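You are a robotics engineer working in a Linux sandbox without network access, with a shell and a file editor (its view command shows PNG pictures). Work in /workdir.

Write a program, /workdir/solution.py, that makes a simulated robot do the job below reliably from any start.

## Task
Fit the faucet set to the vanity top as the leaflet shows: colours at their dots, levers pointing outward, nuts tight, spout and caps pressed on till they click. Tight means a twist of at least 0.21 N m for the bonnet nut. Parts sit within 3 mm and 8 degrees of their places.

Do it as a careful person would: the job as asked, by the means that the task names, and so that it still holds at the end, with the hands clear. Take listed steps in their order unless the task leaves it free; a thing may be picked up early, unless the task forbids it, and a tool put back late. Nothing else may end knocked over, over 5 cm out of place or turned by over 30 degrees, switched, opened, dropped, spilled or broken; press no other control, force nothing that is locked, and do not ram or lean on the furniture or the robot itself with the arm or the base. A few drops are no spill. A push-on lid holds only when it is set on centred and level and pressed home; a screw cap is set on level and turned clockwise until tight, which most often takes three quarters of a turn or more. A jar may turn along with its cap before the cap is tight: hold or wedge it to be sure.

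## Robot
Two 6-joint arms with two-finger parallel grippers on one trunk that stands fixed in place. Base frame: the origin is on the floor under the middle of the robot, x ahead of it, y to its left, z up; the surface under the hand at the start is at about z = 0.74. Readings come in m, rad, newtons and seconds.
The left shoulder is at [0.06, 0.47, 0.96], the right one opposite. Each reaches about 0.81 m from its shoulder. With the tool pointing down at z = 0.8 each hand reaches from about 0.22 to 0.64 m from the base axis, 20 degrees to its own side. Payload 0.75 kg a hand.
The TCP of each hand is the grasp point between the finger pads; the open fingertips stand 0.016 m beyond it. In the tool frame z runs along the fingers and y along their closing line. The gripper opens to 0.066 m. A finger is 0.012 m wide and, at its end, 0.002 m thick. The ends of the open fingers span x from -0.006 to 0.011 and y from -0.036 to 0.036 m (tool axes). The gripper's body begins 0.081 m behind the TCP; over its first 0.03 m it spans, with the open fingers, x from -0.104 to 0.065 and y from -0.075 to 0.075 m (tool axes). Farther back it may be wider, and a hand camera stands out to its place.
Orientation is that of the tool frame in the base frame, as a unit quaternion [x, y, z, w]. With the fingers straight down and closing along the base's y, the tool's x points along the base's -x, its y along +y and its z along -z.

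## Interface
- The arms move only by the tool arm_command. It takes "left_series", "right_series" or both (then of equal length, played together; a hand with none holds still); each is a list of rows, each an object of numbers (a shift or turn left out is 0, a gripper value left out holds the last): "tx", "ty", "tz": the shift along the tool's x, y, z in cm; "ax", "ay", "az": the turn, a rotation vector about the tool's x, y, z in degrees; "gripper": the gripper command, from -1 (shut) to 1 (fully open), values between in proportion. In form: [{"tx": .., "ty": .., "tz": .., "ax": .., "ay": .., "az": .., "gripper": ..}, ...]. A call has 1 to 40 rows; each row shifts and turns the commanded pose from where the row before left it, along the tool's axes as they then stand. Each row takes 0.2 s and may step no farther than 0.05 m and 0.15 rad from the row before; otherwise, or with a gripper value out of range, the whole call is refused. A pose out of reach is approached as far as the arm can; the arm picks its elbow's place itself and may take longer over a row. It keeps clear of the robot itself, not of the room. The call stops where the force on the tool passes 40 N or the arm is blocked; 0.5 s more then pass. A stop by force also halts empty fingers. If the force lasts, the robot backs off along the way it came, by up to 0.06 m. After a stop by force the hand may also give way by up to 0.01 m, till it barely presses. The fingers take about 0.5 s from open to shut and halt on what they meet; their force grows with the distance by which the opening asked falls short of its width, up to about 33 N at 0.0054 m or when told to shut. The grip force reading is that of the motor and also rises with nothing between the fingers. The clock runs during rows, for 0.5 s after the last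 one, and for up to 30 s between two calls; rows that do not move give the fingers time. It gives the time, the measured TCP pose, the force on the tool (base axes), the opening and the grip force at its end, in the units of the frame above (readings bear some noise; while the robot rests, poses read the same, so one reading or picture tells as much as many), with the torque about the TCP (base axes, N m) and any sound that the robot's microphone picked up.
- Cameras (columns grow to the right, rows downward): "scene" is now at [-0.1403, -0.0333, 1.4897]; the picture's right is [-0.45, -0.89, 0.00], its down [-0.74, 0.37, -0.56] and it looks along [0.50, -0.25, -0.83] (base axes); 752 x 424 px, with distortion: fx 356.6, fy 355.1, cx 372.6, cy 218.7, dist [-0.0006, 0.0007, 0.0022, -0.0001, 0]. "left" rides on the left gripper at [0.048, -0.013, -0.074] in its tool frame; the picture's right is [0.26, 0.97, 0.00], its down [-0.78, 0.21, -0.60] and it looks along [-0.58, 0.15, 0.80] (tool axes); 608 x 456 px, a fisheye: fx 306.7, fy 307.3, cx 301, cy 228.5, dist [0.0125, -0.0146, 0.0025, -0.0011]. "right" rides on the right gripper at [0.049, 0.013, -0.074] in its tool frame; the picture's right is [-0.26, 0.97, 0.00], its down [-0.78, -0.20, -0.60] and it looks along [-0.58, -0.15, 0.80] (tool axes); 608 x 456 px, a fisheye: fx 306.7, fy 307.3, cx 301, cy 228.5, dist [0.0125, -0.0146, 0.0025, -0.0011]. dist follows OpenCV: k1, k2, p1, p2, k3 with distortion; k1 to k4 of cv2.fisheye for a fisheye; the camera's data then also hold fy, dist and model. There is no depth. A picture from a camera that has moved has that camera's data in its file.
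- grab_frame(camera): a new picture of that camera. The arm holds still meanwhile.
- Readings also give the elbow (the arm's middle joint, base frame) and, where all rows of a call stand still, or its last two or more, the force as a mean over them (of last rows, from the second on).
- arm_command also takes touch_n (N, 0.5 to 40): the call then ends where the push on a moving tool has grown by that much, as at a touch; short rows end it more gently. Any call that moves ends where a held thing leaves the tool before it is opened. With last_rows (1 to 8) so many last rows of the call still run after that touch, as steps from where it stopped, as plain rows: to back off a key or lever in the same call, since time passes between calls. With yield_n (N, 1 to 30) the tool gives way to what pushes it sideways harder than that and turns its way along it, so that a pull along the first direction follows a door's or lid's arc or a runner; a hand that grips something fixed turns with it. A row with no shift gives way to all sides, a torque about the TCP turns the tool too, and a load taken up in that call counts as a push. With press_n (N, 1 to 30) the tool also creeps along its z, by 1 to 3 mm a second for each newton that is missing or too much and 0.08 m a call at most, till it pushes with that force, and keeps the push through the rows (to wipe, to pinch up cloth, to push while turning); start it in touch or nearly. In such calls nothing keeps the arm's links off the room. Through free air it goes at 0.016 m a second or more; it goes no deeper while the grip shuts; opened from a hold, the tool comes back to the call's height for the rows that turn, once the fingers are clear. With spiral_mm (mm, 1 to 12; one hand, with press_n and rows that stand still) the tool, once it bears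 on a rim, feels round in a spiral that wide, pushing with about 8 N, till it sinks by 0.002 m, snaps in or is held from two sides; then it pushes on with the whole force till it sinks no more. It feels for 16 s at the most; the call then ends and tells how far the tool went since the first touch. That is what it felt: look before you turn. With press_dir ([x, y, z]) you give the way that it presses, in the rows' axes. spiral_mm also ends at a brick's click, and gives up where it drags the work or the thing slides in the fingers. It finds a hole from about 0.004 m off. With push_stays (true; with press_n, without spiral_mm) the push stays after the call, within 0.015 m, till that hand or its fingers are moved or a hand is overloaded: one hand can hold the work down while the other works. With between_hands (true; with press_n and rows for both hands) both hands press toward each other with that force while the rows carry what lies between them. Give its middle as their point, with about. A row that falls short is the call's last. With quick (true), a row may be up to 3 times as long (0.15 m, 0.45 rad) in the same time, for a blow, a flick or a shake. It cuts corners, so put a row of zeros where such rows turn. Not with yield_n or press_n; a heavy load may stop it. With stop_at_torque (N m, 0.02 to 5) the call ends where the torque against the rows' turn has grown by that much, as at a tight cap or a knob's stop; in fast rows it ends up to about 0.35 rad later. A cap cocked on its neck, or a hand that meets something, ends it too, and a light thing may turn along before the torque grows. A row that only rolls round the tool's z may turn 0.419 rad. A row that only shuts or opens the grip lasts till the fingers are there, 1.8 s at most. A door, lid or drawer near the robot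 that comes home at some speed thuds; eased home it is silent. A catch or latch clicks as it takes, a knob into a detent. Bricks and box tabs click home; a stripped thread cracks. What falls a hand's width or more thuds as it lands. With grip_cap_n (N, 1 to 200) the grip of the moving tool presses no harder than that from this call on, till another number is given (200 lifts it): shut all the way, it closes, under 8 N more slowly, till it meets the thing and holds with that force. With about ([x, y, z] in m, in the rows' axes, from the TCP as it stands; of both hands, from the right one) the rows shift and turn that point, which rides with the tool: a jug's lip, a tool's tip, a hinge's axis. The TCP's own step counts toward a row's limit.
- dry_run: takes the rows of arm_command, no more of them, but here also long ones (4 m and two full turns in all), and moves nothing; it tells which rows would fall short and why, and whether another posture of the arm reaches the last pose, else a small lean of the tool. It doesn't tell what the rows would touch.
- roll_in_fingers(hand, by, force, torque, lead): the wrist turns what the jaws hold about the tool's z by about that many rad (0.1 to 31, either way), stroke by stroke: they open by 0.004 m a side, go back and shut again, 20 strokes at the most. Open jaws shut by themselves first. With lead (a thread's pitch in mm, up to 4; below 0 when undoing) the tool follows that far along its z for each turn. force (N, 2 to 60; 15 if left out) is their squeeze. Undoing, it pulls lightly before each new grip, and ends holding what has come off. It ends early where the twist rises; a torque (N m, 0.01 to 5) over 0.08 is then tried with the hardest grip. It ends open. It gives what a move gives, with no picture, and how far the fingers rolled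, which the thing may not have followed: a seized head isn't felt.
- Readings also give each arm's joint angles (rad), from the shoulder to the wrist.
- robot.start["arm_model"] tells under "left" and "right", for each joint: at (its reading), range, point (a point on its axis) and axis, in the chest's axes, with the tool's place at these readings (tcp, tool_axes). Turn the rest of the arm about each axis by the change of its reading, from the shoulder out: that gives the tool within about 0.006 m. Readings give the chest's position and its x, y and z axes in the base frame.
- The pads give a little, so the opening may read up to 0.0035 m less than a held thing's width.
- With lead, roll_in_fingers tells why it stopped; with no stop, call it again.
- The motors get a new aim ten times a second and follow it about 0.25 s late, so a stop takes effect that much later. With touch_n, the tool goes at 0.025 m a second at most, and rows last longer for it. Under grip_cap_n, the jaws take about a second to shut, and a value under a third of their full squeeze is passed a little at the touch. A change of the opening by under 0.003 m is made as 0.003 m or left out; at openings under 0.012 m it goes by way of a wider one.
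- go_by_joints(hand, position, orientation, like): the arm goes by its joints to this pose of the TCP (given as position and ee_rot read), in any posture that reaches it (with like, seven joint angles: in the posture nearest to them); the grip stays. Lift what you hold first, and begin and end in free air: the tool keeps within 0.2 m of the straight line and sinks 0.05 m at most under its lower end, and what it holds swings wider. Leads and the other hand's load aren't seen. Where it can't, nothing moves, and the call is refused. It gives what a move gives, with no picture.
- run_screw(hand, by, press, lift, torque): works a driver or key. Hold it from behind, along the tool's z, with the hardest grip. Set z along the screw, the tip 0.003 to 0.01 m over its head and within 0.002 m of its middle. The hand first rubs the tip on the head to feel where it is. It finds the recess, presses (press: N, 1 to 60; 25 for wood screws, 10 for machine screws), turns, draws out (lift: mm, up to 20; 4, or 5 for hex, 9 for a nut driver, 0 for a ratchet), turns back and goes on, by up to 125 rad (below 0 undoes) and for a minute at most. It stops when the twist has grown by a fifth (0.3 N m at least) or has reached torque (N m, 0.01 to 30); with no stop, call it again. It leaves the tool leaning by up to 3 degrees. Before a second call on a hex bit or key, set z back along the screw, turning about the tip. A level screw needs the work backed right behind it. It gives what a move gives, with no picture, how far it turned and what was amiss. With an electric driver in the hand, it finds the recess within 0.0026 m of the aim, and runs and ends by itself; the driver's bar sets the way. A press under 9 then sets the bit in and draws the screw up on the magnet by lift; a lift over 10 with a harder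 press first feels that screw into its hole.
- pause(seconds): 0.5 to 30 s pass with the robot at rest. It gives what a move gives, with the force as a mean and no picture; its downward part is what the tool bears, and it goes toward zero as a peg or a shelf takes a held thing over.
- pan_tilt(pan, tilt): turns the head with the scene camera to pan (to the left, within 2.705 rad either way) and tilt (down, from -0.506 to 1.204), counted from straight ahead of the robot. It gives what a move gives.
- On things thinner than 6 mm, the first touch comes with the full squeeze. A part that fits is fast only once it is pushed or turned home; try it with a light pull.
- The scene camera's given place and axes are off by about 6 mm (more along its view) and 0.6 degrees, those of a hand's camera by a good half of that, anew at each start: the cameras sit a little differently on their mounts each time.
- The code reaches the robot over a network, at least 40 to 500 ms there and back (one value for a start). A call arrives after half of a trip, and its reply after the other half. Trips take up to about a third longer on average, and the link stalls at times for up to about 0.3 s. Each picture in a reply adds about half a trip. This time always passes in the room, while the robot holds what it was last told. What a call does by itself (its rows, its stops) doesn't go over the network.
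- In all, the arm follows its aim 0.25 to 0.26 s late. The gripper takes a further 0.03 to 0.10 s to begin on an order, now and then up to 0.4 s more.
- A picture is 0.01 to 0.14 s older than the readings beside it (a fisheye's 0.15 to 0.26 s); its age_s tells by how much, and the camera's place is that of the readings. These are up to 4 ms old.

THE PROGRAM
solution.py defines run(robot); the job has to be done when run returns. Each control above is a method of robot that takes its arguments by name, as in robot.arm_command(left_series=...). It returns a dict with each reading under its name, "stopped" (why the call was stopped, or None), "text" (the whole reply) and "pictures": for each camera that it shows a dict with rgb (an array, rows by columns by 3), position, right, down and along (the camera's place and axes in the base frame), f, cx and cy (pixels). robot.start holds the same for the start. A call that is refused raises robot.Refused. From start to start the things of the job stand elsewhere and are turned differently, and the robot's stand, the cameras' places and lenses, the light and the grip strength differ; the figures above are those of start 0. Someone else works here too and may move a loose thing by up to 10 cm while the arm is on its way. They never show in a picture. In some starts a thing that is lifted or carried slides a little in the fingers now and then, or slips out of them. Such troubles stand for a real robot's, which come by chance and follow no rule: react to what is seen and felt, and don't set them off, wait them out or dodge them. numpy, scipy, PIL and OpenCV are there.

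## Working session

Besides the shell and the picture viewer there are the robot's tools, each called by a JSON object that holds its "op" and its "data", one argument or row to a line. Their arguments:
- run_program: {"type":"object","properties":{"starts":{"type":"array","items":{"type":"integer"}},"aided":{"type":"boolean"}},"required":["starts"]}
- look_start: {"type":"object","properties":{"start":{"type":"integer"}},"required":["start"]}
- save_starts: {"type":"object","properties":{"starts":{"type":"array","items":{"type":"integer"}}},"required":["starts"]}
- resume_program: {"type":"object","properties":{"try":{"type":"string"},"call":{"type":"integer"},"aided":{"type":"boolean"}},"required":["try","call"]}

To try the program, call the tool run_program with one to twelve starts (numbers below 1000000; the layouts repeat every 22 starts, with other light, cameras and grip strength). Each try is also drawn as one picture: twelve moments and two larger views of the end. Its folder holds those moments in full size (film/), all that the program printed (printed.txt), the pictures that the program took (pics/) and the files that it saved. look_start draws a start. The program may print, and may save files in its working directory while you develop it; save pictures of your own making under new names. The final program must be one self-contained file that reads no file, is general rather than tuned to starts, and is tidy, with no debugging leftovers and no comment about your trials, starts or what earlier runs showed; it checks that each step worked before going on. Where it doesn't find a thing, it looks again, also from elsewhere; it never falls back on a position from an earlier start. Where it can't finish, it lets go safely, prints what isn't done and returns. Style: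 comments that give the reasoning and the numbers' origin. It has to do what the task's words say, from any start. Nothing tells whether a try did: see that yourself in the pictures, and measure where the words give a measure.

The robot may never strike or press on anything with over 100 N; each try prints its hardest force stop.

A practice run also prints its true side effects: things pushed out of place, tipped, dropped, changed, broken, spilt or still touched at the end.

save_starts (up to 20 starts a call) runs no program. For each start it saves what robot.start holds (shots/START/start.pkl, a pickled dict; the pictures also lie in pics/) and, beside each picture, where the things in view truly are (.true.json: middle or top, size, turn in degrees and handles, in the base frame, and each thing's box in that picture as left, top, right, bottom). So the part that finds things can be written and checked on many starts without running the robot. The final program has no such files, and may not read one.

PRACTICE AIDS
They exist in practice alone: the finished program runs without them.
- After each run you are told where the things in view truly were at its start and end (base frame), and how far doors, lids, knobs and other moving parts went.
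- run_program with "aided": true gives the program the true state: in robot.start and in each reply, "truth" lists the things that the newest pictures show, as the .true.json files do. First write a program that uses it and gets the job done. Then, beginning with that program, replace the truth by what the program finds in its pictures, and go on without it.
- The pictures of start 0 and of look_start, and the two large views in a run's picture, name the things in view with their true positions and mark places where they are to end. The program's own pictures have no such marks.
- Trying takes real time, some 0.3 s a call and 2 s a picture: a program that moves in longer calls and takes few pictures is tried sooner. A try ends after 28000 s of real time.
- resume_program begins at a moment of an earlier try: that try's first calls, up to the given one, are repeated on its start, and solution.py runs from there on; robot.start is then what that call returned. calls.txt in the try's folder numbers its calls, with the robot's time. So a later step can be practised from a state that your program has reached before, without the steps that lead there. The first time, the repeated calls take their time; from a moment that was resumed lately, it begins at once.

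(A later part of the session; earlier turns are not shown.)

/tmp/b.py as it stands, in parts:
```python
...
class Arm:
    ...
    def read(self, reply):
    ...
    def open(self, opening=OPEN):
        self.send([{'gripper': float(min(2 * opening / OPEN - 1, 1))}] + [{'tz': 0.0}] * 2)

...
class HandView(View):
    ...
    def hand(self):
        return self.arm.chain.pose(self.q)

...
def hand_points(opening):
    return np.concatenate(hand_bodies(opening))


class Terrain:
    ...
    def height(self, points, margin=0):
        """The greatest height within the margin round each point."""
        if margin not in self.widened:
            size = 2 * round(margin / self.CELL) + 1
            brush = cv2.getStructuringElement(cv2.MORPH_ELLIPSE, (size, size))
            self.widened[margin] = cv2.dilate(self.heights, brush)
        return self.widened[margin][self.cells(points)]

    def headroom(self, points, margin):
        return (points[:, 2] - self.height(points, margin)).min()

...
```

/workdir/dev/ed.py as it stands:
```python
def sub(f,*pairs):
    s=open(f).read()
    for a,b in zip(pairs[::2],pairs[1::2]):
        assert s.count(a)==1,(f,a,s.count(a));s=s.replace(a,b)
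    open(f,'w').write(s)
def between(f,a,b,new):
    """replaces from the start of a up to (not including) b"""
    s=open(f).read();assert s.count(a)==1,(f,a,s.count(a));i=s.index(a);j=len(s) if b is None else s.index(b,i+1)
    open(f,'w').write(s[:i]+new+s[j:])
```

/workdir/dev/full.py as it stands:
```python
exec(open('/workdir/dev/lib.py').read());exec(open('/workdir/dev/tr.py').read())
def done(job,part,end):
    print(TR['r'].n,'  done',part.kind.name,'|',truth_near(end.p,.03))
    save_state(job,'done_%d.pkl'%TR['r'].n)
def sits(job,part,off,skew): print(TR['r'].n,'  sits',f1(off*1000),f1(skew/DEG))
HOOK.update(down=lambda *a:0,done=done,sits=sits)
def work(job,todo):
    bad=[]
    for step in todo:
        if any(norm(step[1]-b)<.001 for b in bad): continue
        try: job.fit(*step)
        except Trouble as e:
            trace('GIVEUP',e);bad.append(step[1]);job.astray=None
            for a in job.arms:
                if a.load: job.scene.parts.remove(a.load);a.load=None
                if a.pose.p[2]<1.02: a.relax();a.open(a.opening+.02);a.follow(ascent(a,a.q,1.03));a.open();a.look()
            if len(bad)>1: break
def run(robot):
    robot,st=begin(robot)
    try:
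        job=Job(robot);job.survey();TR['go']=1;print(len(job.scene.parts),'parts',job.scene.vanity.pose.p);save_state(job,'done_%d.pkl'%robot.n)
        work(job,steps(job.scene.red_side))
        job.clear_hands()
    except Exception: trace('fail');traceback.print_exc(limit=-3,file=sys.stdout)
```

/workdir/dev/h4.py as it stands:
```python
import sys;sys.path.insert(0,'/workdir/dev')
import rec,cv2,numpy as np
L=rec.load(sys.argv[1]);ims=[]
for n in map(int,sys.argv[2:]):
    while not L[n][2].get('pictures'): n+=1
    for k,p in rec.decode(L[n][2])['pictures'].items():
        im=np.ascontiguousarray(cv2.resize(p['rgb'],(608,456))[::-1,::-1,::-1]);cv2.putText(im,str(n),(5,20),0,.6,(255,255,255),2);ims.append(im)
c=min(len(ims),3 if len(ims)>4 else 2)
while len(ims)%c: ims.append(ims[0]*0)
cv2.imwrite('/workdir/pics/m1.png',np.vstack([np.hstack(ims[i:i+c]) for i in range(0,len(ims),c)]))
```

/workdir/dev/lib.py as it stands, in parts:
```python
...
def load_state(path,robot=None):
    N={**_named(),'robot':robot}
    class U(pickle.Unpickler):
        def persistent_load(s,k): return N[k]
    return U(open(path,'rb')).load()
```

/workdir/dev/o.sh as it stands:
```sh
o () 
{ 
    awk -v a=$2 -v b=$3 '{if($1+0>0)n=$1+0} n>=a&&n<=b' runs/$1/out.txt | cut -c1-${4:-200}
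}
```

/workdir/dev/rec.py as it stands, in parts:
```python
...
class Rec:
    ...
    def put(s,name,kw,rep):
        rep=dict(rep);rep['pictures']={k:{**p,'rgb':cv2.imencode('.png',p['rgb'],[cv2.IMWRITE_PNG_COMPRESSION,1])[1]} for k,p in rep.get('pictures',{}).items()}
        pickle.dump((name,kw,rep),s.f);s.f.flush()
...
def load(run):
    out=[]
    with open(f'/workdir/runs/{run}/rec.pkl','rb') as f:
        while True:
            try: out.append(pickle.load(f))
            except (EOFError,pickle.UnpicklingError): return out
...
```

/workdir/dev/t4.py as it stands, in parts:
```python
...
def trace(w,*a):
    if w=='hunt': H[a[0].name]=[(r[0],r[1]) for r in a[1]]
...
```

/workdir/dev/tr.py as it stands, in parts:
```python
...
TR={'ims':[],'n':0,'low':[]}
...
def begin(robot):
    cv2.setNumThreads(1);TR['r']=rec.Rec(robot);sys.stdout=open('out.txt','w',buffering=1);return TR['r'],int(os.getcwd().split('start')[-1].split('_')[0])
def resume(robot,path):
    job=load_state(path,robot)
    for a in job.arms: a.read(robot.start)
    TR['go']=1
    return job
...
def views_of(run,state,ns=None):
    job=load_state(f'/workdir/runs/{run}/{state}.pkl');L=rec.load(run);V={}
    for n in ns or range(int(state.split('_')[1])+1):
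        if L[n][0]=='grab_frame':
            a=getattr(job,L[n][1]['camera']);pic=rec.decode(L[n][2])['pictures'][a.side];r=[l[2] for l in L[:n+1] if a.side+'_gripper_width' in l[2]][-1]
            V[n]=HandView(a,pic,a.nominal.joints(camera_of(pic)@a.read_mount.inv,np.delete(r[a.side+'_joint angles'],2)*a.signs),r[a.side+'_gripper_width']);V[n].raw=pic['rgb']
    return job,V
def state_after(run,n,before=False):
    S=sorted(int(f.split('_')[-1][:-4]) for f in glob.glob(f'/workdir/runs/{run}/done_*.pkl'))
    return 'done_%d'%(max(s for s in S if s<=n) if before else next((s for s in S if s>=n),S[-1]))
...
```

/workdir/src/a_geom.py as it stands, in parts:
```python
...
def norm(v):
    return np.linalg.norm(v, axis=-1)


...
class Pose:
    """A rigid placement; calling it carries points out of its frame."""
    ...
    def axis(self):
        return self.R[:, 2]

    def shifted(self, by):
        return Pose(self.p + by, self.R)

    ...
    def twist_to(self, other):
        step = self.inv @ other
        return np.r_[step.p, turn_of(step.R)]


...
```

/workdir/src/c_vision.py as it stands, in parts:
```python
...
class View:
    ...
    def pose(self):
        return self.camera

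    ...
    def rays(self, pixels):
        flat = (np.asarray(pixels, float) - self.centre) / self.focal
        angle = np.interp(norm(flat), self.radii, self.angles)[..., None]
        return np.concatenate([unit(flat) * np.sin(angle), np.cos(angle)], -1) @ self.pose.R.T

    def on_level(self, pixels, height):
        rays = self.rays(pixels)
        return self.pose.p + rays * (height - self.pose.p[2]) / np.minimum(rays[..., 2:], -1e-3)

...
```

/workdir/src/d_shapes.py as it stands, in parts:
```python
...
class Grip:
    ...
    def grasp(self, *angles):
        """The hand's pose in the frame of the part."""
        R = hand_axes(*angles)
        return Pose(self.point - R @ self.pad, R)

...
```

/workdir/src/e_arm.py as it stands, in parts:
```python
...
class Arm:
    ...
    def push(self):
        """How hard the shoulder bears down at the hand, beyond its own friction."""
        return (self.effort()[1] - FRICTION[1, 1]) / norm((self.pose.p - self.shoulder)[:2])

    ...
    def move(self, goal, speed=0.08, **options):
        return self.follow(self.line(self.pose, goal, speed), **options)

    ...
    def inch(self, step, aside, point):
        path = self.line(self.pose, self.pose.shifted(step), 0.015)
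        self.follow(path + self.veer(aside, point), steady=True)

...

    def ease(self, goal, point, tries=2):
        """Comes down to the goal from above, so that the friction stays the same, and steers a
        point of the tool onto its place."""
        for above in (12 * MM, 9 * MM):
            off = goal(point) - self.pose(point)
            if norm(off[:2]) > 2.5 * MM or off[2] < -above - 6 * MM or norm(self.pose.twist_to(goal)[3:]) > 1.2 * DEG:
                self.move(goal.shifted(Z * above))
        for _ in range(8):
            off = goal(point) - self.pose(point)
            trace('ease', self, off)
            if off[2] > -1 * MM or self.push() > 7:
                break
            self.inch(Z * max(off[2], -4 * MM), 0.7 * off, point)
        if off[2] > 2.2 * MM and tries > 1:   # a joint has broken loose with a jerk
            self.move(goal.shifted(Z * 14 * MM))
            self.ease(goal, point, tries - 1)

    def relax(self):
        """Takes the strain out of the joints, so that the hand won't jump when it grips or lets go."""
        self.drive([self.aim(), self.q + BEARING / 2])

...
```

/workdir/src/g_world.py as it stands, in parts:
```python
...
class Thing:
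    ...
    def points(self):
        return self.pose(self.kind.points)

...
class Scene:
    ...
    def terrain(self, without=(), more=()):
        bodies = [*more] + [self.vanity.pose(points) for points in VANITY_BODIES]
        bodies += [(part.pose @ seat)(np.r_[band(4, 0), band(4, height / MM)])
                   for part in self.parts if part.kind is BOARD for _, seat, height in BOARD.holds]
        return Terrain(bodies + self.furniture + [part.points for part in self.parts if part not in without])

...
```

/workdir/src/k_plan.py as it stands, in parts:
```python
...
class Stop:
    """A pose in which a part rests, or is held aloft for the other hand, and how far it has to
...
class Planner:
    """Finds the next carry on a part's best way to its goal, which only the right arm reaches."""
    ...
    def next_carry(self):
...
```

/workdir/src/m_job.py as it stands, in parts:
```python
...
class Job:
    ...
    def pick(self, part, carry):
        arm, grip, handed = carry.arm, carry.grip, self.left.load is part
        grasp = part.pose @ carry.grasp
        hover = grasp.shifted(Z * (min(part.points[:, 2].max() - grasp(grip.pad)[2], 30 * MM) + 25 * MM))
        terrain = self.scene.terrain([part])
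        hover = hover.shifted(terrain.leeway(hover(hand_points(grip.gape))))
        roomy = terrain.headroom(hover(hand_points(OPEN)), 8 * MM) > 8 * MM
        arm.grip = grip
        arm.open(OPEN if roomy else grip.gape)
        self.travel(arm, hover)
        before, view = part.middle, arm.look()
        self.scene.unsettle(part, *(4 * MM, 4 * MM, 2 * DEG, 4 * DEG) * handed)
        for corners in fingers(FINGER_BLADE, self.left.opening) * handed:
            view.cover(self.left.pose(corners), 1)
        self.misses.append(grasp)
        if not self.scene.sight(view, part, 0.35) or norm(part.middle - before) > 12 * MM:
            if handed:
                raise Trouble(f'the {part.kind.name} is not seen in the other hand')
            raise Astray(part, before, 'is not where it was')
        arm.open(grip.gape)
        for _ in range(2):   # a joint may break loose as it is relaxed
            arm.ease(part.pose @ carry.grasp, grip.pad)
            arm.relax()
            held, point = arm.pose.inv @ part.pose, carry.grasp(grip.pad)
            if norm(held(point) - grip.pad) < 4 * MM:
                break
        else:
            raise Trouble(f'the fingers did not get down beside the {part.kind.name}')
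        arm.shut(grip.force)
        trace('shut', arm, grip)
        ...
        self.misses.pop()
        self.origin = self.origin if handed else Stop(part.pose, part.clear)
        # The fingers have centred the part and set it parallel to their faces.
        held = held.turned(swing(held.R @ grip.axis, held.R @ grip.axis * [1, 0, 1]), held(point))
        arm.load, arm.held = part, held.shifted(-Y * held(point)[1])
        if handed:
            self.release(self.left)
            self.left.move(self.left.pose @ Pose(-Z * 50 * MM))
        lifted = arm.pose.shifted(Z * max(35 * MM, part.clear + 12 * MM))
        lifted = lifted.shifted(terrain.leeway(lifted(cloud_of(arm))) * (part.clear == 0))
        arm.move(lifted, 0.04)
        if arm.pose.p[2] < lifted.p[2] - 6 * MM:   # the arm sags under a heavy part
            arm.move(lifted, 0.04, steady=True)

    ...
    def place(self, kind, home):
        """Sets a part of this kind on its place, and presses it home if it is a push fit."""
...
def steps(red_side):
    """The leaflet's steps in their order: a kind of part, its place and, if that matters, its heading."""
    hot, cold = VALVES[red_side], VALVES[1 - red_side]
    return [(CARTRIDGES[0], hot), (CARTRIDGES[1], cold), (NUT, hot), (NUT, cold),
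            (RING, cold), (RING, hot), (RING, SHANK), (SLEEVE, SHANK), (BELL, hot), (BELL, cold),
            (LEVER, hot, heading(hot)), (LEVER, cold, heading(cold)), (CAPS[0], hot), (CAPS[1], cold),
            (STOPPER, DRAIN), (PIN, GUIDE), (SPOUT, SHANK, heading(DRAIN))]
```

View /workdir/runs/034_start130/film.png

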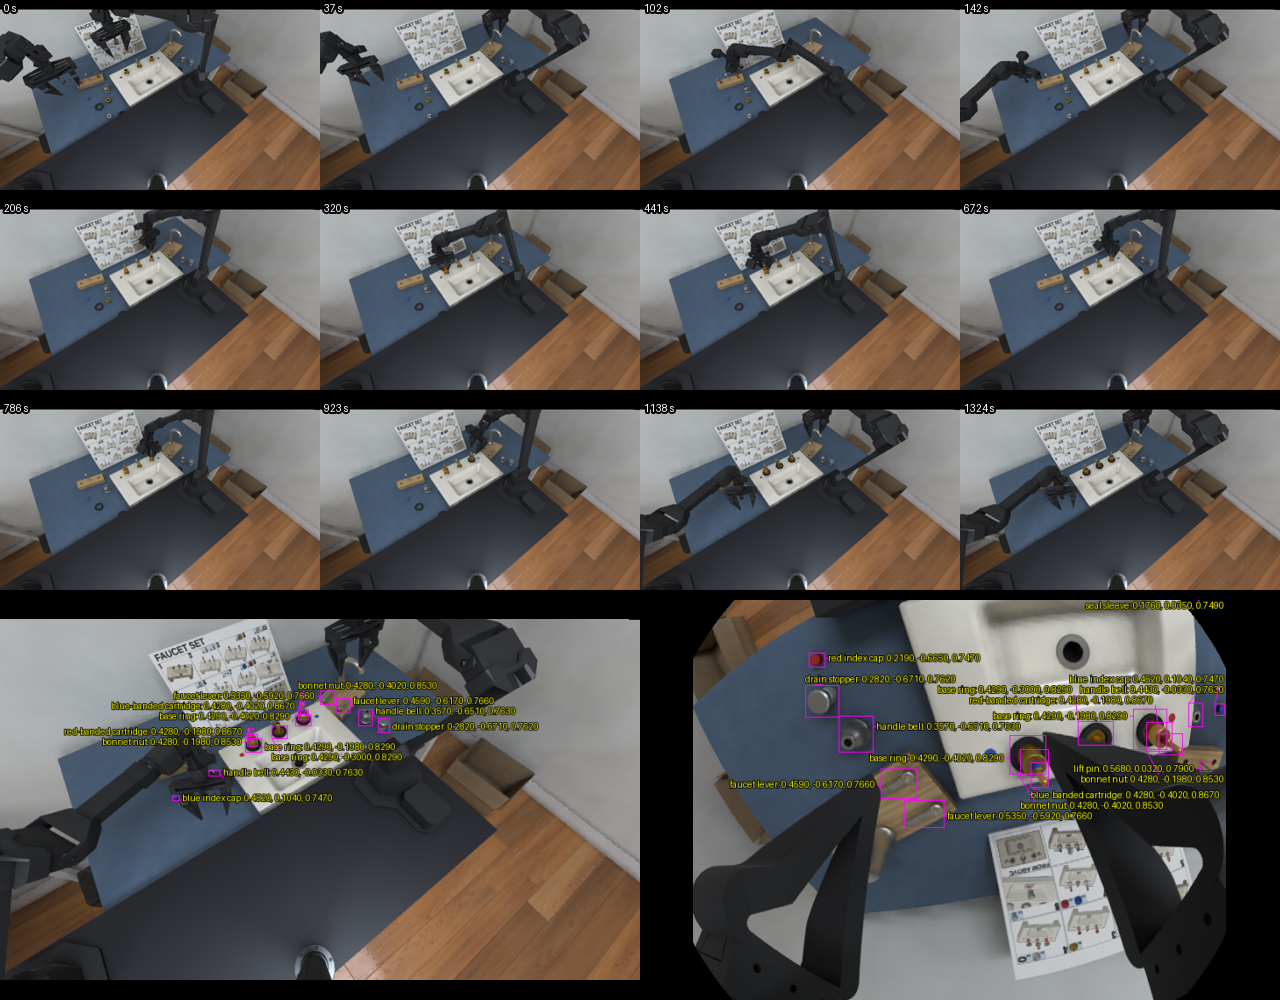

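```bash
cd /workdir; cat src/f_room.py src/k_plan.py; cat dev/d7.py | head -30
```

```text
# ---------------------------------------------------------------- room to move

def filled(corners, spacing):
    """Points on the lines between all corners of a convex body."""
    return np.concatenate([np.linspace(a, b, int(norm(a - b) / spacing) + 2)
                           for a, b in itertools.combinations(corners, 2)])


# The hand behind its fingers: the fingers' rail, the camera, the housing opposite it, the wrist.
# All are taken to begin 5 mm early, as the hand may come that much lower than planned.
HAND_BODY = [filled(box(*spans), 18 * MM) for spans in (
    ((-20, 20), (-75, 75), (-76, -111)), ((35, 65), (-28, 28), (-66, -105)),
    ((-104, -30), (-32, 32), (-95, -145)), ((-35, 35), (-35, 35), (-111, -240)))]
FINGER_POINTS = np.r_[filled(np.r_[FINGER_BLADE, [(-5 * MM, 1 * MM, 16 * MM)]], 8 * MM), FINGER_ROOT]
VANITY_BODIES = ([filled(rim, 8 * MM) for rim in RIMS] + [BASIN]
                 + [shape.hull() + place for shape, place in VANITY.members if isinstance(shape, Lathe)])


def hand_bodies(opening):
    return HAND_BODY + fingers(FINGER_POINTS, opening)


def hand_points(opening):
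    return np.concatenate(hand_bodies(opening))


class Terrain:
    """A map of how high things stand on and round the table."""
    CELL, CORNER, SIZE = 2 * MM, np.array([-0.2, -1.1]), (600, 900)

    def __init__(self, bodies):
        slices = []
        for points in bodies:
            levels = np.linspace(points[:, 2].min(), points[:, 2].max(), 16)
            slices += [(top, points[points[:, 2] >= foot - 1e-9]) for foot, top in zip(levels, levels[1:])]
        self.heights = np.full(self.SIZE, TABLE, np.float32)
        for top, points in sorted(slices, key=lambda piece: piece[0]):
            cv2.fillConvexPoly(self.heights, cv2.convexHull(np.int32(np.c_[self.cells(points)[::-1]])), top)
        self.widened = {0: self.heights}

    def pare(self):
        """Takes all things to be a little slimmer and lower, which lets the fingers graze them."""
        self.heights = cv2.erode(self.heights, np.ones((3, 3))) - 0.7 * MM
        self.widened = {0: self.heights}

    def cells(self, points):
        cells = np.clip((points[..., :2] - self.CORNER) / self.CELL + 0.5, 0, np.subtract(self.SIZE, 1))
        return cells[..., 0].astype(int), cells[..., 1].astype(int)

    def height(self, points, margin=0):
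        """The greatest height within the margin round each point."""
        if margin not in self.widened:
            size = 2 * round(margin / self.CELL) + 1
            brush = cv2.getStructuringElement(cv2.MORPH_ELLIPSE, (size, size))
            self.widened[margin] = cv2.dilate(self.heights, brush)
        return self.widened[margin][self.cells(points)]

    def headroom(self, points, margin):
        return (points[:, 2] - self.height(points, margin)).min()

    def leeway(self, points):
        """The least shift aside that takes the points well away from all walls, if there is one."""
        shifts = sorted(grid(20 * MM, 4 * MM), key=norm)
        return next((shift for shift in shifts if self.headroom(points + shift, 12 * MM) > 0), ORIGIN)
# ---------------------------------------------------------------- planning

def cloud_of(arm):
    """Points of the hand and of what it holds."""
    points = hand_points(arm.opening)
    return points if arm.load is None else np.r_[points, arm.held(arm.load.kind.points)]


def ascent(arm, start, level):
    """Joint angles from a posture up to a level, as plumb as the arm's reach allows."""
    pose, path = arm.chain.pose(start), [start]
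    inward, rise = unit((arm.shoulder - pose.p) * [1, 1, 0]), max(level - pose.p[2], 0)
    for step in np.diff(np.linspace(0, rise, int(np.ceil(rise / 0.025)) + 1)):
        pose = pose.shifted(Z * step)
        for _ in range(40):
            q = arm.reach(pose, 0.03, path[-1])
            if q is not None:
                break
            pose = pose.shifted(inward * 3 * MM)
        else:
            return path
        path.append(q)
    return path


def route(arm, goal, terrain):
    """The lowest way up, across and down to the goal that clears everything."""
    cloud, end = cloud_of(arm), arm.reach(goal)
    if end is None:
        raise Trouble(f'the {arm.side} hand cannot reach')
    for level in np.arange(TABLE + 0.05, TABLE + 0.45, 0.03):
        up, down = ascent(arm, arm.q, level), ascent(arm, end, level)
        across = arm.sweep(up[-1], down[-1])
        if all(terrain.headroom(arm.chain.pose(q)(cloud), 20 * MM) > 18 * MM for q in [up[-1]] + across):
            return up[1:] + across + down[-2::-1]
    raise Trouble(f'the {arm.side} hand finds no free way')


def strain(arm, q):
    """What a posture costs: a nearly straight elbow or wrist steers badly."""
    return (3 * max(0, 0.9 - q[2] + arm.chain.crook) ** 2 + 6 * max(0, 0.6 - abs(q[4])) ** 2
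            + 0.3 * q[3] ** 2 + 0.06 * q[5] ** 2)


def rate(arm, hand, cloud, terrain, rise):
    """The cost of having the hand there and drawing it straight up; infinite if it can't be."""
    if hand.axis[2] > -0.3 or abs(hand.R[2, 1]) > 0.8:   # the fingers have to come down on either side
        return np.inf
    low, high = (arm.reach(hand.shifted(Z * height), 0.04) for height in (-5 * MM, rise))
    if low is None or high is None or max(abs(low[3]), abs(high[3])) > 1.4 or low[4] * high[4] < 0:
        return np.inf
    points = hand(cloud)
    # The vanity's rim overhangs its feet, so tips that come aslant may reach a little way under it.
    under = (points[:, 2] < TABLE + 25 * MM) & (terrain.height(points, 4 * MM) > DECK - MM)
    points[under, :2] -= hand.axis[:2] * 12 * MM
    squeezes = ((2, 0, np.inf), (2, 1.5, 0.5), (4, 0, 2), (8, 0, 0.7), (20, 0, 0.2))   # mm beside, mm below, cost
    return strain(arm, high) + sum(cost for beside, below, cost in squeezes
                                   if terrain.headroom(points, beside * MM) < below * MM)


class Stop:
    """A pose in which a part rests, or is held aloft for the other hand, and how far it has to
    rise from there to be clear."""

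    def __init__(self, pose, clear=0.0, aloft=False):
        self.pose, self.clear, self.aloft = pose, clear, aloft


class Carry:
    """A way to take a part to a stop: the arm, its grip and grasp, and the part's pose at the end."""

    def __init__(self, cost=np.inf, arm=None, grip=None, grasp=None, stop=None, end=None):
        self.cost, self.arm, self.grip, self.grasp, self.stop, self.end = cost, arm, grip, grasp, stop, end


TURNS = [Pose(R=turn(Z * yaw * DEG)) for yaw in range(0, 360, 15)]


def turns(arm, kind, grip, grasp, stop, terrain):
    """A round part may be turned at will: the turns in which the grasp does at the stop, with
    their costs, the best first."""
    cloud, found = hand_points(grip.gape), []
    for way in TURNS if kind.round else TURNS[:1]:
        hand = stop.pose @ way @ grasp
        cost = rate(arm, hand, cloud, terrain, max(stop.clear, 15 * MM) + 22 * MM)
        if cost < np.inf:
            tilt = np.arccos(min(-hand.axis[2], 1))
            found.append((cost + tilt ** 2 + 0.25 * tilt + hand.R[2, 1] ** 2, way))
    return sorted(found, key=lambda pair: pair[0])


def takings(arm, kind, grips, start, terrain, misses=()):
    """The ways to take a part, the best first. Hand poses like those that have missed cost more."""
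    def penalty(hand):
        return sum(3 * np.exp(-norm(hand.twist_to(miss) / np.repeat([0.03, 0.6], 3)) ** 2) for miss in misses)

    found = []
    for grip in grips:
        for grasp in grip.grasps(kind):
            found += cheapest(Carry(cost + grip.cost + penalty(start.pose @ way @ grasp), arm, grip, way @ grasp)
                              for cost, way in turns(arm, kind, grip, grasp, start, terrain))[:1]
    return cheapest(found)[:20]


def carries(kind, ways, stop, terrain):
    """Those of the ways that also do at the stop, the best first."""
    return cheapest(Carry(taking.cost + cost, taking.arm, taking.grip, taking.grasp, stop, stop.pose @ way)
                    for taking in ways
                    for cost, way in turns(taking.arm, kind, taking.grip, taking.grasp, stop, terrain))


def cheapest(ways):
    return sorted(ways, key=lambda way: way.cost)


class Planner:
    """Finds the next carry on a part's best way to its goal, which only the right arm reaches."""

    def __init__(self, scene, part, goal, misses):
        self.scene, self.part, self.kind, self.goal, self.misses = scene, part, part.kind, goal, misses
        self.right, self.left = scene.arms
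        self.terrain, self.fallen = scene.terrain([part]), part.pose.axis[2] < 0.7

    def passes(self, arm):
        return self.kind is PIN and arm is self.left and not self.fallen

    def finish(self, start, giver=None):
        """The best carry from a stop to the goal. At a stop aloft, the giver's hand is in the way."""
        grips, terrain = [grip for grip in GRIPS[self.kind] if not grip.rough], self.terrain
        if giver:
            terrain = self.scene.terrain([self.part], [giver(body) for body in hand_bodies(OPEN / 2)])
        ways = takings(self.right, self.kind, grips, start, terrain, self.misses)
        return (carries(self.kind, ways, self.goal, terrain) + [Carry()])[0]

    def stops(self, arm):
        """Free places on the table and on the vanity's rim that suit this arm and the right one."""
        kind, stops = self.kind, []
        table = box(range(-260, 41, 30), both(*range(270, 481, 30)), [-85])
        rim = box(range(-180, -50, 30), both(171), [0])[:0 if kind in CARTRIDGES else None]   # they topple easily
        points = sorted(self.scene.vanity.pose(np.r_[table, rim]),
                        key=lambda point: sum((norm(point - a.shoulder) - 0.45) ** 2 for a in (arm, self.right)))
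        low = [point for point in points if point[2] < DECK - MM and point[0] > 0.27]

        def free(places, posture):
            body, near = posture(kind.points), self.terrain.height
            return [Stop(posture.shifted(place)) for place in places
                    if near(place + body, 16 * MM).max() < place[2] + MM
                    and near(place + 1.3 * body).min() > place[2] - 2 * MM]

        if self.passes(arm):
            stops += [Stop(Pose(point + Z * 0.11), aloft=True) for point in low[:6:2]]
        elif kind not in (PIN, SPOUT):
            stops += [stop for yaw in range(0, 1 if kind.round else 360, 90)
                      for stop in free(points, kind.resting(-Z, yaw * DEG))[:16:2 if kind.round else 5]]
        if self.fallen:
            # What has fallen over may have to be laid on its side first, or a lever stood on its hub.
            sides = [*kind.falls[:1 if kind.round else 2]] + [-X] * (kind is LEVER)
            roomy = [point for point in low if self.terrain.height(point, 60 * MM) < DECK - 0.03]
            stops += [stop for posture in kind.postures(sides, 45) for stop in free(roomy, posture)[:8:4]]
        return stops

    def search(self, unseen):
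        """Looks two carries ahead. A way on that isn't in sight by then is taken to cost so much."""
        kind, start = self.kind, Stop(self.part.pose, self.part.clear)
        held = [Carry(0.0, arm, arm.grip, arm.held.inv) for arm in self.scene.arms if arm.load]
        best = Carry()
        if not held:
            best = self.finish(start)
        elif self.left.load and kind is PIN:
            best = self.finish(start, self.left.pose)
        elif self.right.load and not self.right.grip.rough:
            best = (carries(kind, held, self.goal, self.terrain) + [best])[0]
        total, detour = best.cost, 1.5
        for arm in () if total < (np.inf if held else 2) else [held[0].arm] if held else self.scene.arms:
            grips = PASSING if self.passes(arm) else GRIPS[kind]
            stops = self.stops(arm)
            ways = stops and (held or takings(arm, kind, grips, start, self.terrain, self.misses))
            for stop in stops:
                ways = [way for way in ways if way.cost + detour < total]
                for first in carries(kind, ways, stop, self.terrain)[:24 if stop.aloft else 1:2]:
                    if first.cost + detour < total:
                        # The giver is taken to be a little higher, as the part may slide down in its fingers.
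                        giver = first.end.shifted(Z * 6 * MM) @ first.grasp if stop.aloft else None
                        rest = self.finish(Stop(first.end), giver).cost
                        if not stop.aloft:   # more upright is better in any case
                            rest = min(rest, 10 if first.end.axis[2] > start.pose.axis[2] + 0.5 else unseen)
                        if first.cost + detour + rest < total:
                            best, total = first, first.cost + detour + rest
        trace('plan', self.part, best, total)
        return best

    def next_carry(self):
        for unseen in (np.inf, np.inf, 30):
            carry = self.search(unseen)
            if carry.arm:
                return carry
            self.terrain.pare()
        if self.right.load or self.left.load:
            raise Trouble(f'no way was found to carry the {self.kind.name}')
        raise Astray(self.part, self.part.middle, 'lies where no hand can grip it')   # or it was seen amiss


def plan_strokes(arm, nut, terrain):
    """The hand's poses, 5 degrees apart, through the longest clockwise stroke round a nut.
    The farther away the nut is, the more the hand has to be tilted."""
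    cloud, best, merit = hand_points(NUT_GRIP.gape), [], 0
    for tilt in np.arange(0, 40, 4) * DEG:
        stroke = []
        for yaw in arm.bearing(nut) + np.arange(100, -101, -5) * DEG:
            hand = Pose(nut) @ NUT_GRIP.grasp(yaw, tilt) @ Pose(X * 2 * MM)   # the nut nearer the wrist's axis
            stroke = stroke + [hand] if rate(arm, hand, cloud, terrain, 14 * MM) < 1.2 else []
            if len(stroke) / (1 + 8 * tilt) > merit:
                best, merit = stroke, len(stroke) / (1 + 8 * tilt)
    if len(best) < 5:
        raise Trouble('the hand has no room to turn the nut')
    return best


def viewpoint(arm, target, distance, yaw=0.0, tilt=0.0, lean=0.0):
    """A hand pose that has the target in the part of the picture beyond the fingertips; tilted
    further where the arm is too short."""
    bearing = arm.bearing(target)
    for more in np.arange(0, 80, 3) * DEG:
        R = turn(about_z(bearing)[:, 1] * -more) @ hand_axes(bearing + yaw, tilt, lean)
        pose = Pose(target - R @ (arm.mount.p + distance * unit([-0.25, 0, 1])), R)
        if arm.reach(pose, 0.12) is not None:
            return pose
    return None


def lookouts(arm, target, distance, tilts, terrain):
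    """Three hand poses from which the target is in plain sight: the nearest, then the most different."""
    eyes, chosen = {}, []
    for yaw, tilt in itertools.product(range(-75, 76, 25), tilts):
        pose = viewpoint(arm, target, distance, yaw * DEG, tilt * DEG)
        if pose and abs(arm.reach(pose)[3]) < 1.2 and terrain.headroom(pose(hand_points(OPEN)), 20 * MM) > 18 * MM:
            eyes[pose] = pose(arm.mount.p)
    plain = [pose for pose, eye in eyes.items()
             if terrain.headroom(np.linspace(target + 0.04 * unit(eye - target), eye, 40), 8 * MM) > 0]
    while eyes and len(chosen) < min(3, len(eyes)):
        def novelty(pose):
            return min([norm(eyes[pose] - eyes[other]) for other in chosen],
                       default=-0.1 * norm(arm.pose.twist_to(pose))) + (pose in plain)

        chosen.append(max((pose for pose in eyes if pose not in chosen), key=novelty))
    return chosen
exec(open('/workdir/dev/lib.py').read());exec(open('/workdir/dev/tr.py').read())
class R: n=0
TR['r']=R
def upgrade(job):
    for p in job.scene.parts:
        if not hasattr(p,'clear'): p.clear={LEVER:.02,SPOUT:.04}.get(p.kind,max(p.sunk,0));p.holder=None
    job.astray=None;job.misses=[];job.scene.furniture[:1]=STAND
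    for a in job.arms: a.clicked=False;a.grip=None
    return job
_t=trace
def trace(w,*a):
    if a[2]>float(os.environ.get('C',2.5)) or a[0].pose.p[2]>.84: _t(w,*a)
if __name__=='__main__':
 for f in sys.argv[1:]:
  job=upgrade(load_state(f));print(f)
  for kind,place,*yaw in steps(0):
    fit=FITS[kind];home=job.scene.vanity.pose@Pose(place+Z*fit.home,turn(Z*(yaw or [0])[0]))
    try:
      part=min((p for p in job.scene.parts if p.kind is kind and not p.fitted),key=lambda p:norm(p.pose.p-home.p));g=Stop(home.shifted(Z * (fit.rest - fit.home)), fit.clear - fit.rest)
      for i in range(3):
        c=Planner(job.scene,part,g,[]).next_carry();part.put(c.end)
        job.left.load=None
        if c.stop.aloft: job.left.load=part;job.left.grip=c.grip;job.left.held=c.grasp.inv;job.left.q=job.left.reach(c.end@c.grasp)
        if c.stop is g: break
    except (Trouble,ValueError) as e: print(e);job.left.load=None
    part.pose=home;part.fitted=True
```

```bash
cd /workdir; . dev/o.sh; o 034_start130 592 606 150; python3 dev/h4.py 034_start130 592 595 597 599 602 604
```

```text
592   sight seal sleeve 0.12/1.00 (-8.2 -6.7 0.1)
592   FAIL the seal sleeve is not where it was
Trying again, as the seal sleeve is not where it was.
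596   vanity 0.00/0.00 (-0.0 0.0 0.0)
598   vanity 0.74/0.26 (-0.1 -0.3 -0.0)
600   vanity 0.70/0.98 (-0.2 -0.0 0.3)
600   hunt seal sleeve 0.00/0.53(178 37 752 90) 0.00/0.52(178 37 752 90) 0.00/0.46(229 -50 752 90)
602   vanity 0.00/0.00 (-0.0 0.0 0.0)
604   vanity 0.00/0.00 (-0.0 0.0 0.0)
606   vanity 0.11/0.31 (-0.0 -0.3 0.3)
606   hunt seal sleeve 0.00/0.66(175 35 749 0) 0.00/0.39(181 37 752 90) 0.00/0.38(180 34 752 90)
606   sight seal sleeve 0.53/1.00 (-1.3 0.3 0.2)
606   sight seal sleeve 0.60/1.00 (0.5 -0.3 -0.4)
606   sight seal sleeve 0.74/1.00 (-0.4 -0.5 0.2)
606 PLAN seal sleeve (174 35 740) cost (inf) t53 
606 PLAN seal sleeve (174 35 740) cost (inf) t54 
606 PLAN seal sleeve (174 35 740) cost (inf) t55 
606   FAIL the seal sleeve lies where no hand can grip it
Trying again, as the seal sleeve lies where no hand can grip it.
```

```bash
cd /workdir; python3 dev/h4.py 034_start130 592 596 598 600 602 606
```

```text
(no output)
```

View /workdir/pics/m1.png

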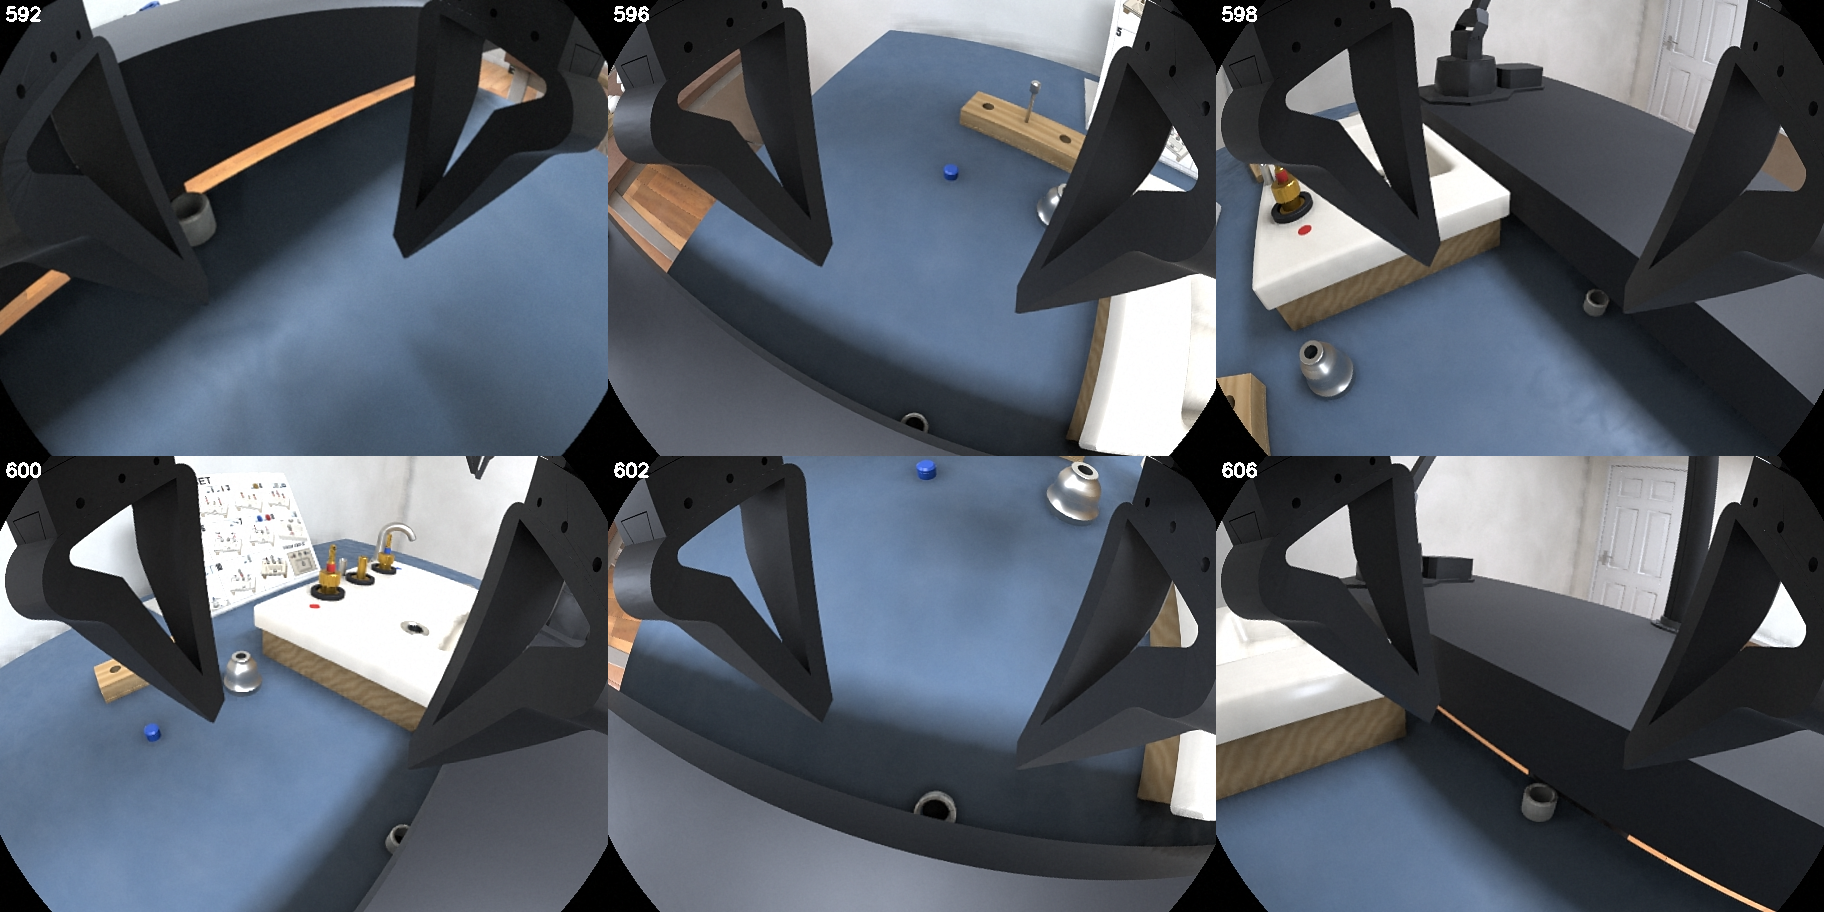

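```bash
cd /workdir; cat > /tmp/a.py <<'E'
exec(open('/workdir/dev/full.py').read())
run='034_start130';job,V=views_of(run,state_after(run,592,True),[592,606,598])
def onx(v,p,x=.177):
    r=v.rays(np.array(p,float));return v.pose.p+r*(x-v.pose.p[0])/r[0]
for n,p in((592,(300,126)),(592,(330,27)),(606,(224,248)),(606,(344,244)),(606,(500,430))): print(n,p,onx(V[n],p))
print(V[592].on_level(np.array([300.,139]),.74),V[606].on_level(np.array([500.,436]),.74))
E
python3 /tmp/a.py; ls runs/034_start130/*.pkl | tr '\n' ' '; cat dev/s8.py | head -40
```

```text
592 (300, 126) [0.18 0.11 0.5 ]
592 (330, 27) [ 0.18 -0.    0.05]
606 (224, 248) [0.18 0.05 0.86]
606 (344, 244) [ 0.18 -0.04  0.83]
606 (500, 430) [ 0.18 -0.62  1.06]
[0.25 0.04 0.74] [ -29.68 -165.31   36.89]
runs/034_start130/done_133.pkl runs/034_start130/done_289.pkl runs/034_start130/done_37.pkl runs/034_start130/done_462.pkl runs/034_start130/done_502.pkl runs/034_start130/done_546.pkl runs/034_start130/done_589.pkl runs/034_start130/done_73.pkl runs/034_start130/hand.pkl runs/034_start130/rec.pkl exec(open('/workdir/dev/s7.py').read().split("if __name__")[0]);trace=lambda *a:0
rng=np.random.default_rng(int(sys.argv[1]))
for kind,st,place in [((LEVER,743,VALVES[0]),(SPOUT,743,SHANK),(PIN,743,GUIDE),(CAPS[0],743,VALVES[0]),(STOPPER,743,DRAIN),(BELL,667,VALVES[0]),(SLEEVE,602,SHANK),(NUT,140,VALVES[0]),(CARTRIDGES[0],37,VALVES[0]))[int(i)] for i in sys.argv[2]]:
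  for down in kind.falls:
    out=[]
    for i in range(4):
      job=load_state(f'runs/029_start42/done_{st}.pkl');job.scene.furniture[:1]=STAND;part=next(p for p in job.scene.parts if p.kind is kind and not p.fitted);T=job.scene.terrain([part])
      while True:
        pose=kind.resting(down,rng.uniform(0,6.28)).shifted(np.r_[part.pose.p[:2]+rng.uniform(-.17,.17,2),.74])
        if T.height(pose(kind.points),12*MM).max()<.741: break
      part.put(pose);fit=FITS[kind];home=job.scene.vanity.pose@Pose(place+Z*fit.home,turn(Z*(np.pi if kind is SPOUT else np.pi/2)));g=Stop(home.shifted(Z*(fit.rest-fit.home)),fit.clear-fit.rest)
      try:
        for k in range(4):
          c=Planner(job.scene,part,g,[]).next_carry();part.put(c.end);job.left.load=None
          if c.stop.aloft: job.left.load=part;job.left.grip=c.grip;job.left.held=c.grasp.inv;job.left.q=job.left.reach(c.end@c.grasp)
          if c.stop is g: break
        out.append(k+1 if c.stop is g else 'loop')
      except Trouble: out.append('X%d%s'%(k,f0(pose.p[:2]*1000)))
    print(kind.name,down,out,'t%.0f'%time.process_time(),flush=True)
```

```bash
cd /workdir; sed -i 's/r=v.rays(np.array(p,float))/r=v.rays(np.array([607.,455])-p)/; s/np.array(\[300.,139\])/np.array([307.,316])/; s/np.array(\[500.,436\])/np.array([107.,19])/; s/onx(V\[n\],p))/onx(V[n],p)*1000)/' /tmp/a.py; python3 /tmp/a.py
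```

```text
592 (300, 126) [177.   113.14 771.09]
592 (330, 27) [177.   138.22 826.33]
606 (224, 248) [177.   -85.16 775.76]
606 (344, 244) [177.    34.58 834.5 ]
606 (500, 430) [177.   167.58 771.35]
[0.15 0.14 0.74] [0.15 0.18 0.74]
```

```bash
cd /workdir; cat > /tmp/a.py <<'E'
exec(open('/workdir/dev/full.py').read())
class R: n=0
TR['r']=R
job=load_state('/workdir/runs/034_start130/done_589.pkl')
part=next(p for p in job.scene.parts if p.kind is SLEEVE)
fit=FITS[SLEEVE];home=job.scene.vanity.pose@Pose(Z*fit.home);g=Stop(home,fit.clear-fit.rest)
for top in (860,835):
  job.scene.furniture[0]=box((-300, 178), (-625, 625), (740, top))
  for x in (.2,.19,.185,.18,.174):
    part.put(Pose((x,.035,.74)))
    try: Planner(job.scene,part,g,[]).next_carry()
    except Trouble as e: print(e)
E
python3 /tmp/a.py | cut -c1-150; grep -l "robot itself\|own body\|keeps clear" runs/03*/calls.txt | head -3; python3 - <<'E'
import sys,glob,collections,re;sys.path.insert(0,'/workdir/dev')
import rec
C=collections.Counter()
for f in glob.glob('/workdir/runs/03[34]_*/rec.pkl'):
    for n,a,r in rec.load(f.split('/')[-2]):
        for l in r.get('text','').split('\n'):
            if not l.startswith(('left_','right_','chest','head','clock')): C[re.sub(r'-?[\d.]+','#',l)[:110]]+=1
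for k,v in C.most_common(25): print(v,k)
E
```

```text
0 PLAN seal sleeve (200 35 740) cost (0.9) t1 right g0 tilt 16/0 q (1.2 0.9 1.1 0.3 1.2 -2.0) (0.4 0.2 2.1 0.1 0.6 -0.1) to (426 -301 830)
0 PLAN seal sleeve (190 35 740) cost (3.1) t2 right g0 tilt 32/0 q (1.1 1.0 1.0 0.5 1.4 -2.1) (0.3 0.2 2.3 0.9 0.3 -1.2) to (426 -301 830)
0 PLAN seal sleeve (185 35 740) cost (4.2) t9 right g0 tilt -40/0 q (1.1 1.1 0.9 0.6 1.5 1.0) (-0.9 0.9 1.4 -0.1 1.6 0.0) to (285 -751 740)
0 PLAN seal sleeve (180 35 740) cost (6.9) t13 left g0 tilt -48/0 q (-1.0 1.0 1.3 -0.7 1.5 -0.7) (-0.9 1.1 1.0 -0.8 1.4 -1.0) to (286 -31 740)
0 PLAN seal sleeve (174 35 740) cost (inf) t15 
0 PLAN seal sleeve (174 35 740) cost (inf) t16 
0 PLAN seal sleeve (174 35 740) cost (inf) t17 
the seal sleeve lies where no hand can grip it
0 PLAN seal sleeve (200 35 740) cost (0.8) t17 right g0 tilt -16/0 q (1.2 0.9 1.1 0.3 1.2 1.2) (0.4 0.5 1.5 0.0 1.3 0.2) to (426 -301 830)
0 PLAN seal sleeve (190 35 740) cost (2.3) t19 right g0 tilt -24/0 q (1.2 1.0 1.1 0.4 1.3 1.1) (0.4 0.6 1.4 0.1 1.5 0.2) to (426 -301 830)
0 PLAN seal sleeve (185 35 740) cost (4.2) t26 left g0 tilt -40/0 q (-1.0 0.9 1.3 -0.6 1.4 -0.7) (-0.9 1.0 1.2 -0.6 1.3 -0.8) to (256 29 740)
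0 PLAN seal sleeve (180 35 740) cost (6.8) t30 left g0 tilt -48/0 q (-1.0 1.0 1.3 -0.7 1.5 -0.7) (-0.9 1.0 1.2 -0.7 1.5 -0.8) to (256 29 740)
0 PLAN seal sleeve (174 35 740) cost (inf) t31 
0 PLAN seal sleeve (174 35 740) cost (inf) t32 
0 PLAN seal sleeve (174 35 740) cost (inf) t33 
the seal sleeve lies where no hand can grip it
20804 right joints allow a turn about the tool's z of: [#, #]
2758 left joints allow a turn about the tool's z of: [#, #]
2008 taken
131 stops so far: #, the hardest at # N
69 heard: snap
24 stopped in row # (right hand): the torque grew by the amount asked; the commanded pose is now the measured one
7 stopped in row # (right hand): the held thing left the tool; the commanded pose is now the measured one
4 stopped in row # (right hand): the force on the tool passed its limit at # N (the readings are from after the 
1 stopped in row # (left hand): the held thing left the tool; the commanded pose is now the measured one
1 right hand out of reach, approached as far as the arm can: row # (row #: the arm is stretched; short by # m an
1 right hand out of reach, approached as far as the arm can: row # (row #: the arm can't take that pose from thi
```

```bash
cd /workdir; cat > /tmp/e.py <<'E'
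exec(open('dev/ed.py').read())
sub('src/k_plan.py',"""    # The vanity's rim overhangs its feet, so tips that come aslant may reach a little way under it.
    under = (points[:, 2] < TABLE + 25 * MM) & (terrain.height(points, 4 * MM) > DECK - MM)
    points[under, :2] -= hand.axis[:2] * 12 * MM
""","""    # The vanity's rim and the robot's stand overhang, so tips that come aslant may reach a little way under them.
    under = (points[:, 2] < TABLE + 28 * MM) & (terrain.height(points, 4 * MM) > DECK - MM)
    points[under, :2] -= hand.axis[:2] * (25 if hand.p[0] < 0.2 else 12) * MM
""")
E
python3 /tmp/e.py; sed -i 's/for x in (.2,.19,.185,.18,.174)/for x in (.185,.18,.174,.17,.166)/; s/in (860,835)/in (860,)/' /tmp/a.py; python3 /tmp/a.py | cut -c1-150; cat dev/full.py
```

```text
0 PLAN seal sleeve (185 35 740) cost (3.8) t2 right g0 tilt 40/0 q (1.1 1.1 0.9 0.6 1.5 -2.1) (0.3 0.7 1.3 0.3 1.7 -2.6) to (426 -301 830)
0 PLAN seal sleeve (180 35 740) cost (4.7) t6 right g1.5 tilt -40/0 q (1.1 1.1 0.9 0.6 1.5 1.0) (0.3 0.8 1.2 0.2 1.8 0.4) to (426 -301 830)
0 PLAN seal sleeve (174 35 740) cost (inf) t7 
0 PLAN seal sleeve (174 35 740) cost (8.4) t11 left g1.5 tilt -48/0 q (-1.0 1.0 1.3 -0.7 1.5 -0.7) (-0.9 1.1 1.0 -0.8 1.4 -1.0) to (286 -31 740)
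0 PLAN seal sleeve (170 35 740) cost (inf) t12 
0 PLAN seal sleeve (170 35 740) cost (inf) t13 
0 PLAN seal sleeve (170 35 740) cost (inf) t15 
the seal sleeve lies where no hand can grip it
0 PLAN seal sleeve (166 35 740) cost (inf) t16 
0 PLAN seal sleeve (166 35 740) cost (inf) t17 
0 PLAN seal sleeve (166 35 740) cost (inf) t18 
the seal sleeve lies where no hand can grip it
exec(open('/workdir/dev/lib.py').read());exec(open('/workdir/dev/tr.py').read())
def done(job,part,end):
    print(TR['r'].n,'  done',part.kind.name,'|',truth_near(end.p,.03))
    save_state(job,'done_%d.pkl'%TR['r'].n)
def sits(job,part,off,skew): print(TR['r'].n,'  sits',f1(off*1000),f1(skew/DEG))
HOOK.update(down=lambda *a:0,done=done,sits=sits)
def work(job,todo):
    bad=[]
    for step in todo:
        if any(norm(step[1]-b)<.001 for b in bad): continue
        try: job.fit(*step)
        except Trouble as e:
            trace('GIVEUP',e);bad.append(step[1]);job.astray=None
            for a in job.arms:
                if a.load: job.scene.parts.remove(a.load);a.load=None
                if a.pose.p[2]<1.02: a.relax();a.open(a.opening+.02);a.follow(ascent(a,a.q,1.03));a.open();a.look()
            if len(bad)>1: break
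def run(robot):
    robot,st=begin(robot)
    try:
        job=Job(robot);job.survey();TR['go']=1;print(len(job.scene.parts),'parts',job.scene.vanity.pose.p);save_state(job,'done_%d.pkl'%robot.n)
        work(job,steps(job.scene.red_side))
        job.clear_hands()
    except Exception: trace('fail');traceback.print_exc(limit=-3,file=sys.stdout)
```

```bash
cd /workdir; cat > /tmp/e.py <<'E'
exec(open('dev/ed.py').read())
between('src/e_arm.py',"    def ease(self","    def relax(self",'''    def ease(self, goal, point, slant=Z, tries=2):
        """Comes down to the goal from above, so that the friction stays the same, and steers a
        point of the tool onto its place. The slant is the way back up, per unit of height."""
        def lack():
            off = goal(point) - self.pose(point)
            return off - (slant - Z) * off[2]

        for above in (12 * MM, 9 * MM):
            off = lack()
            if norm(off[:2]) > 2.5 * MM or off[2] < -above - 6 * MM or norm(self.pose.twist_to(goal)[3:]) > 1.2 * DEG:
                self.move(goal.shifted(slant * above))
        for _ in range(8):
            off = lack()
            trace('ease', self, off)
            if off[2] > -1 * MM or self.push() > 7:
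                break
            self.inch(slant * max(off[2], -4 * MM), 0.7 * off, point)
        if off[2] > 2.2 * MM and tries > 1:   # a joint has broken loose with a jerk
            self.move(goal.shifted(slant * 14 * MM))
            self.ease(goal, point, slant, tries - 1)

''')
sub('src/m_job.py',"""        grasp = part.pose @ carry.grasp
        hover = grasp.shifted(Z * (min(part.points[:, 2].max() - grasp(grip.pad)[2], 30 * MM) + 25 * MM))
        terrain = self.scene.terrain([part])
""","""        grasp, terrain = part.pose @ carry.grasp, self.scene.terrain([part])
        # Fingers that reach under an overhang have to come and go a little flatter than they point.
        roofed = terrain.headroom(grasp(hand_points(grip.gape)), 0) < -30 * MM
        slant = grasp.axis / grasp.axis[2] * [1.3, 1.3, 1] if roofed else Z
        hover = grasp.shifted(slant * (min(part.points[:, 2].max() - grasp(grip.pad)[2], 30 * MM) + 25 * MM))
""","arm.ease(part.pose @ carry.grasp, grip.pad)","arm.ease(part.pose @ carry.grasp, grip.pad, slant)",
"lifted = arm.pose.shifted(Z * max(35","lifted = arm.pose.shifted(slant * max(35")
E
python3 /tmp/e.py; grep -n "def relax" -B3 src/e_arm.py | head; cat > solution.py <<'E'
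exec(open('/workdir/dev/full.py').read())
def run(robot):
    robot,st=begin(robot)
    try:
        job=resume(robot,'/workdir/runs/034_start130/done_589.pkl')
        next(p for p in job.scene.parts if p.kind is SLEEVE).put(Pose((.174,.035,.74)))
        work(job,steps(job.scene.red_side)[7:8])
    except Exception: trace('fail');traceback.print_exc(limit=-3,file=sys.stdout)
E
```

```text
253-            self.move(goal.shifted(slant * 14 * MM))
254-            self.ease(goal, point, slant, tries - 1)
255-
256:    def relax(self):
```

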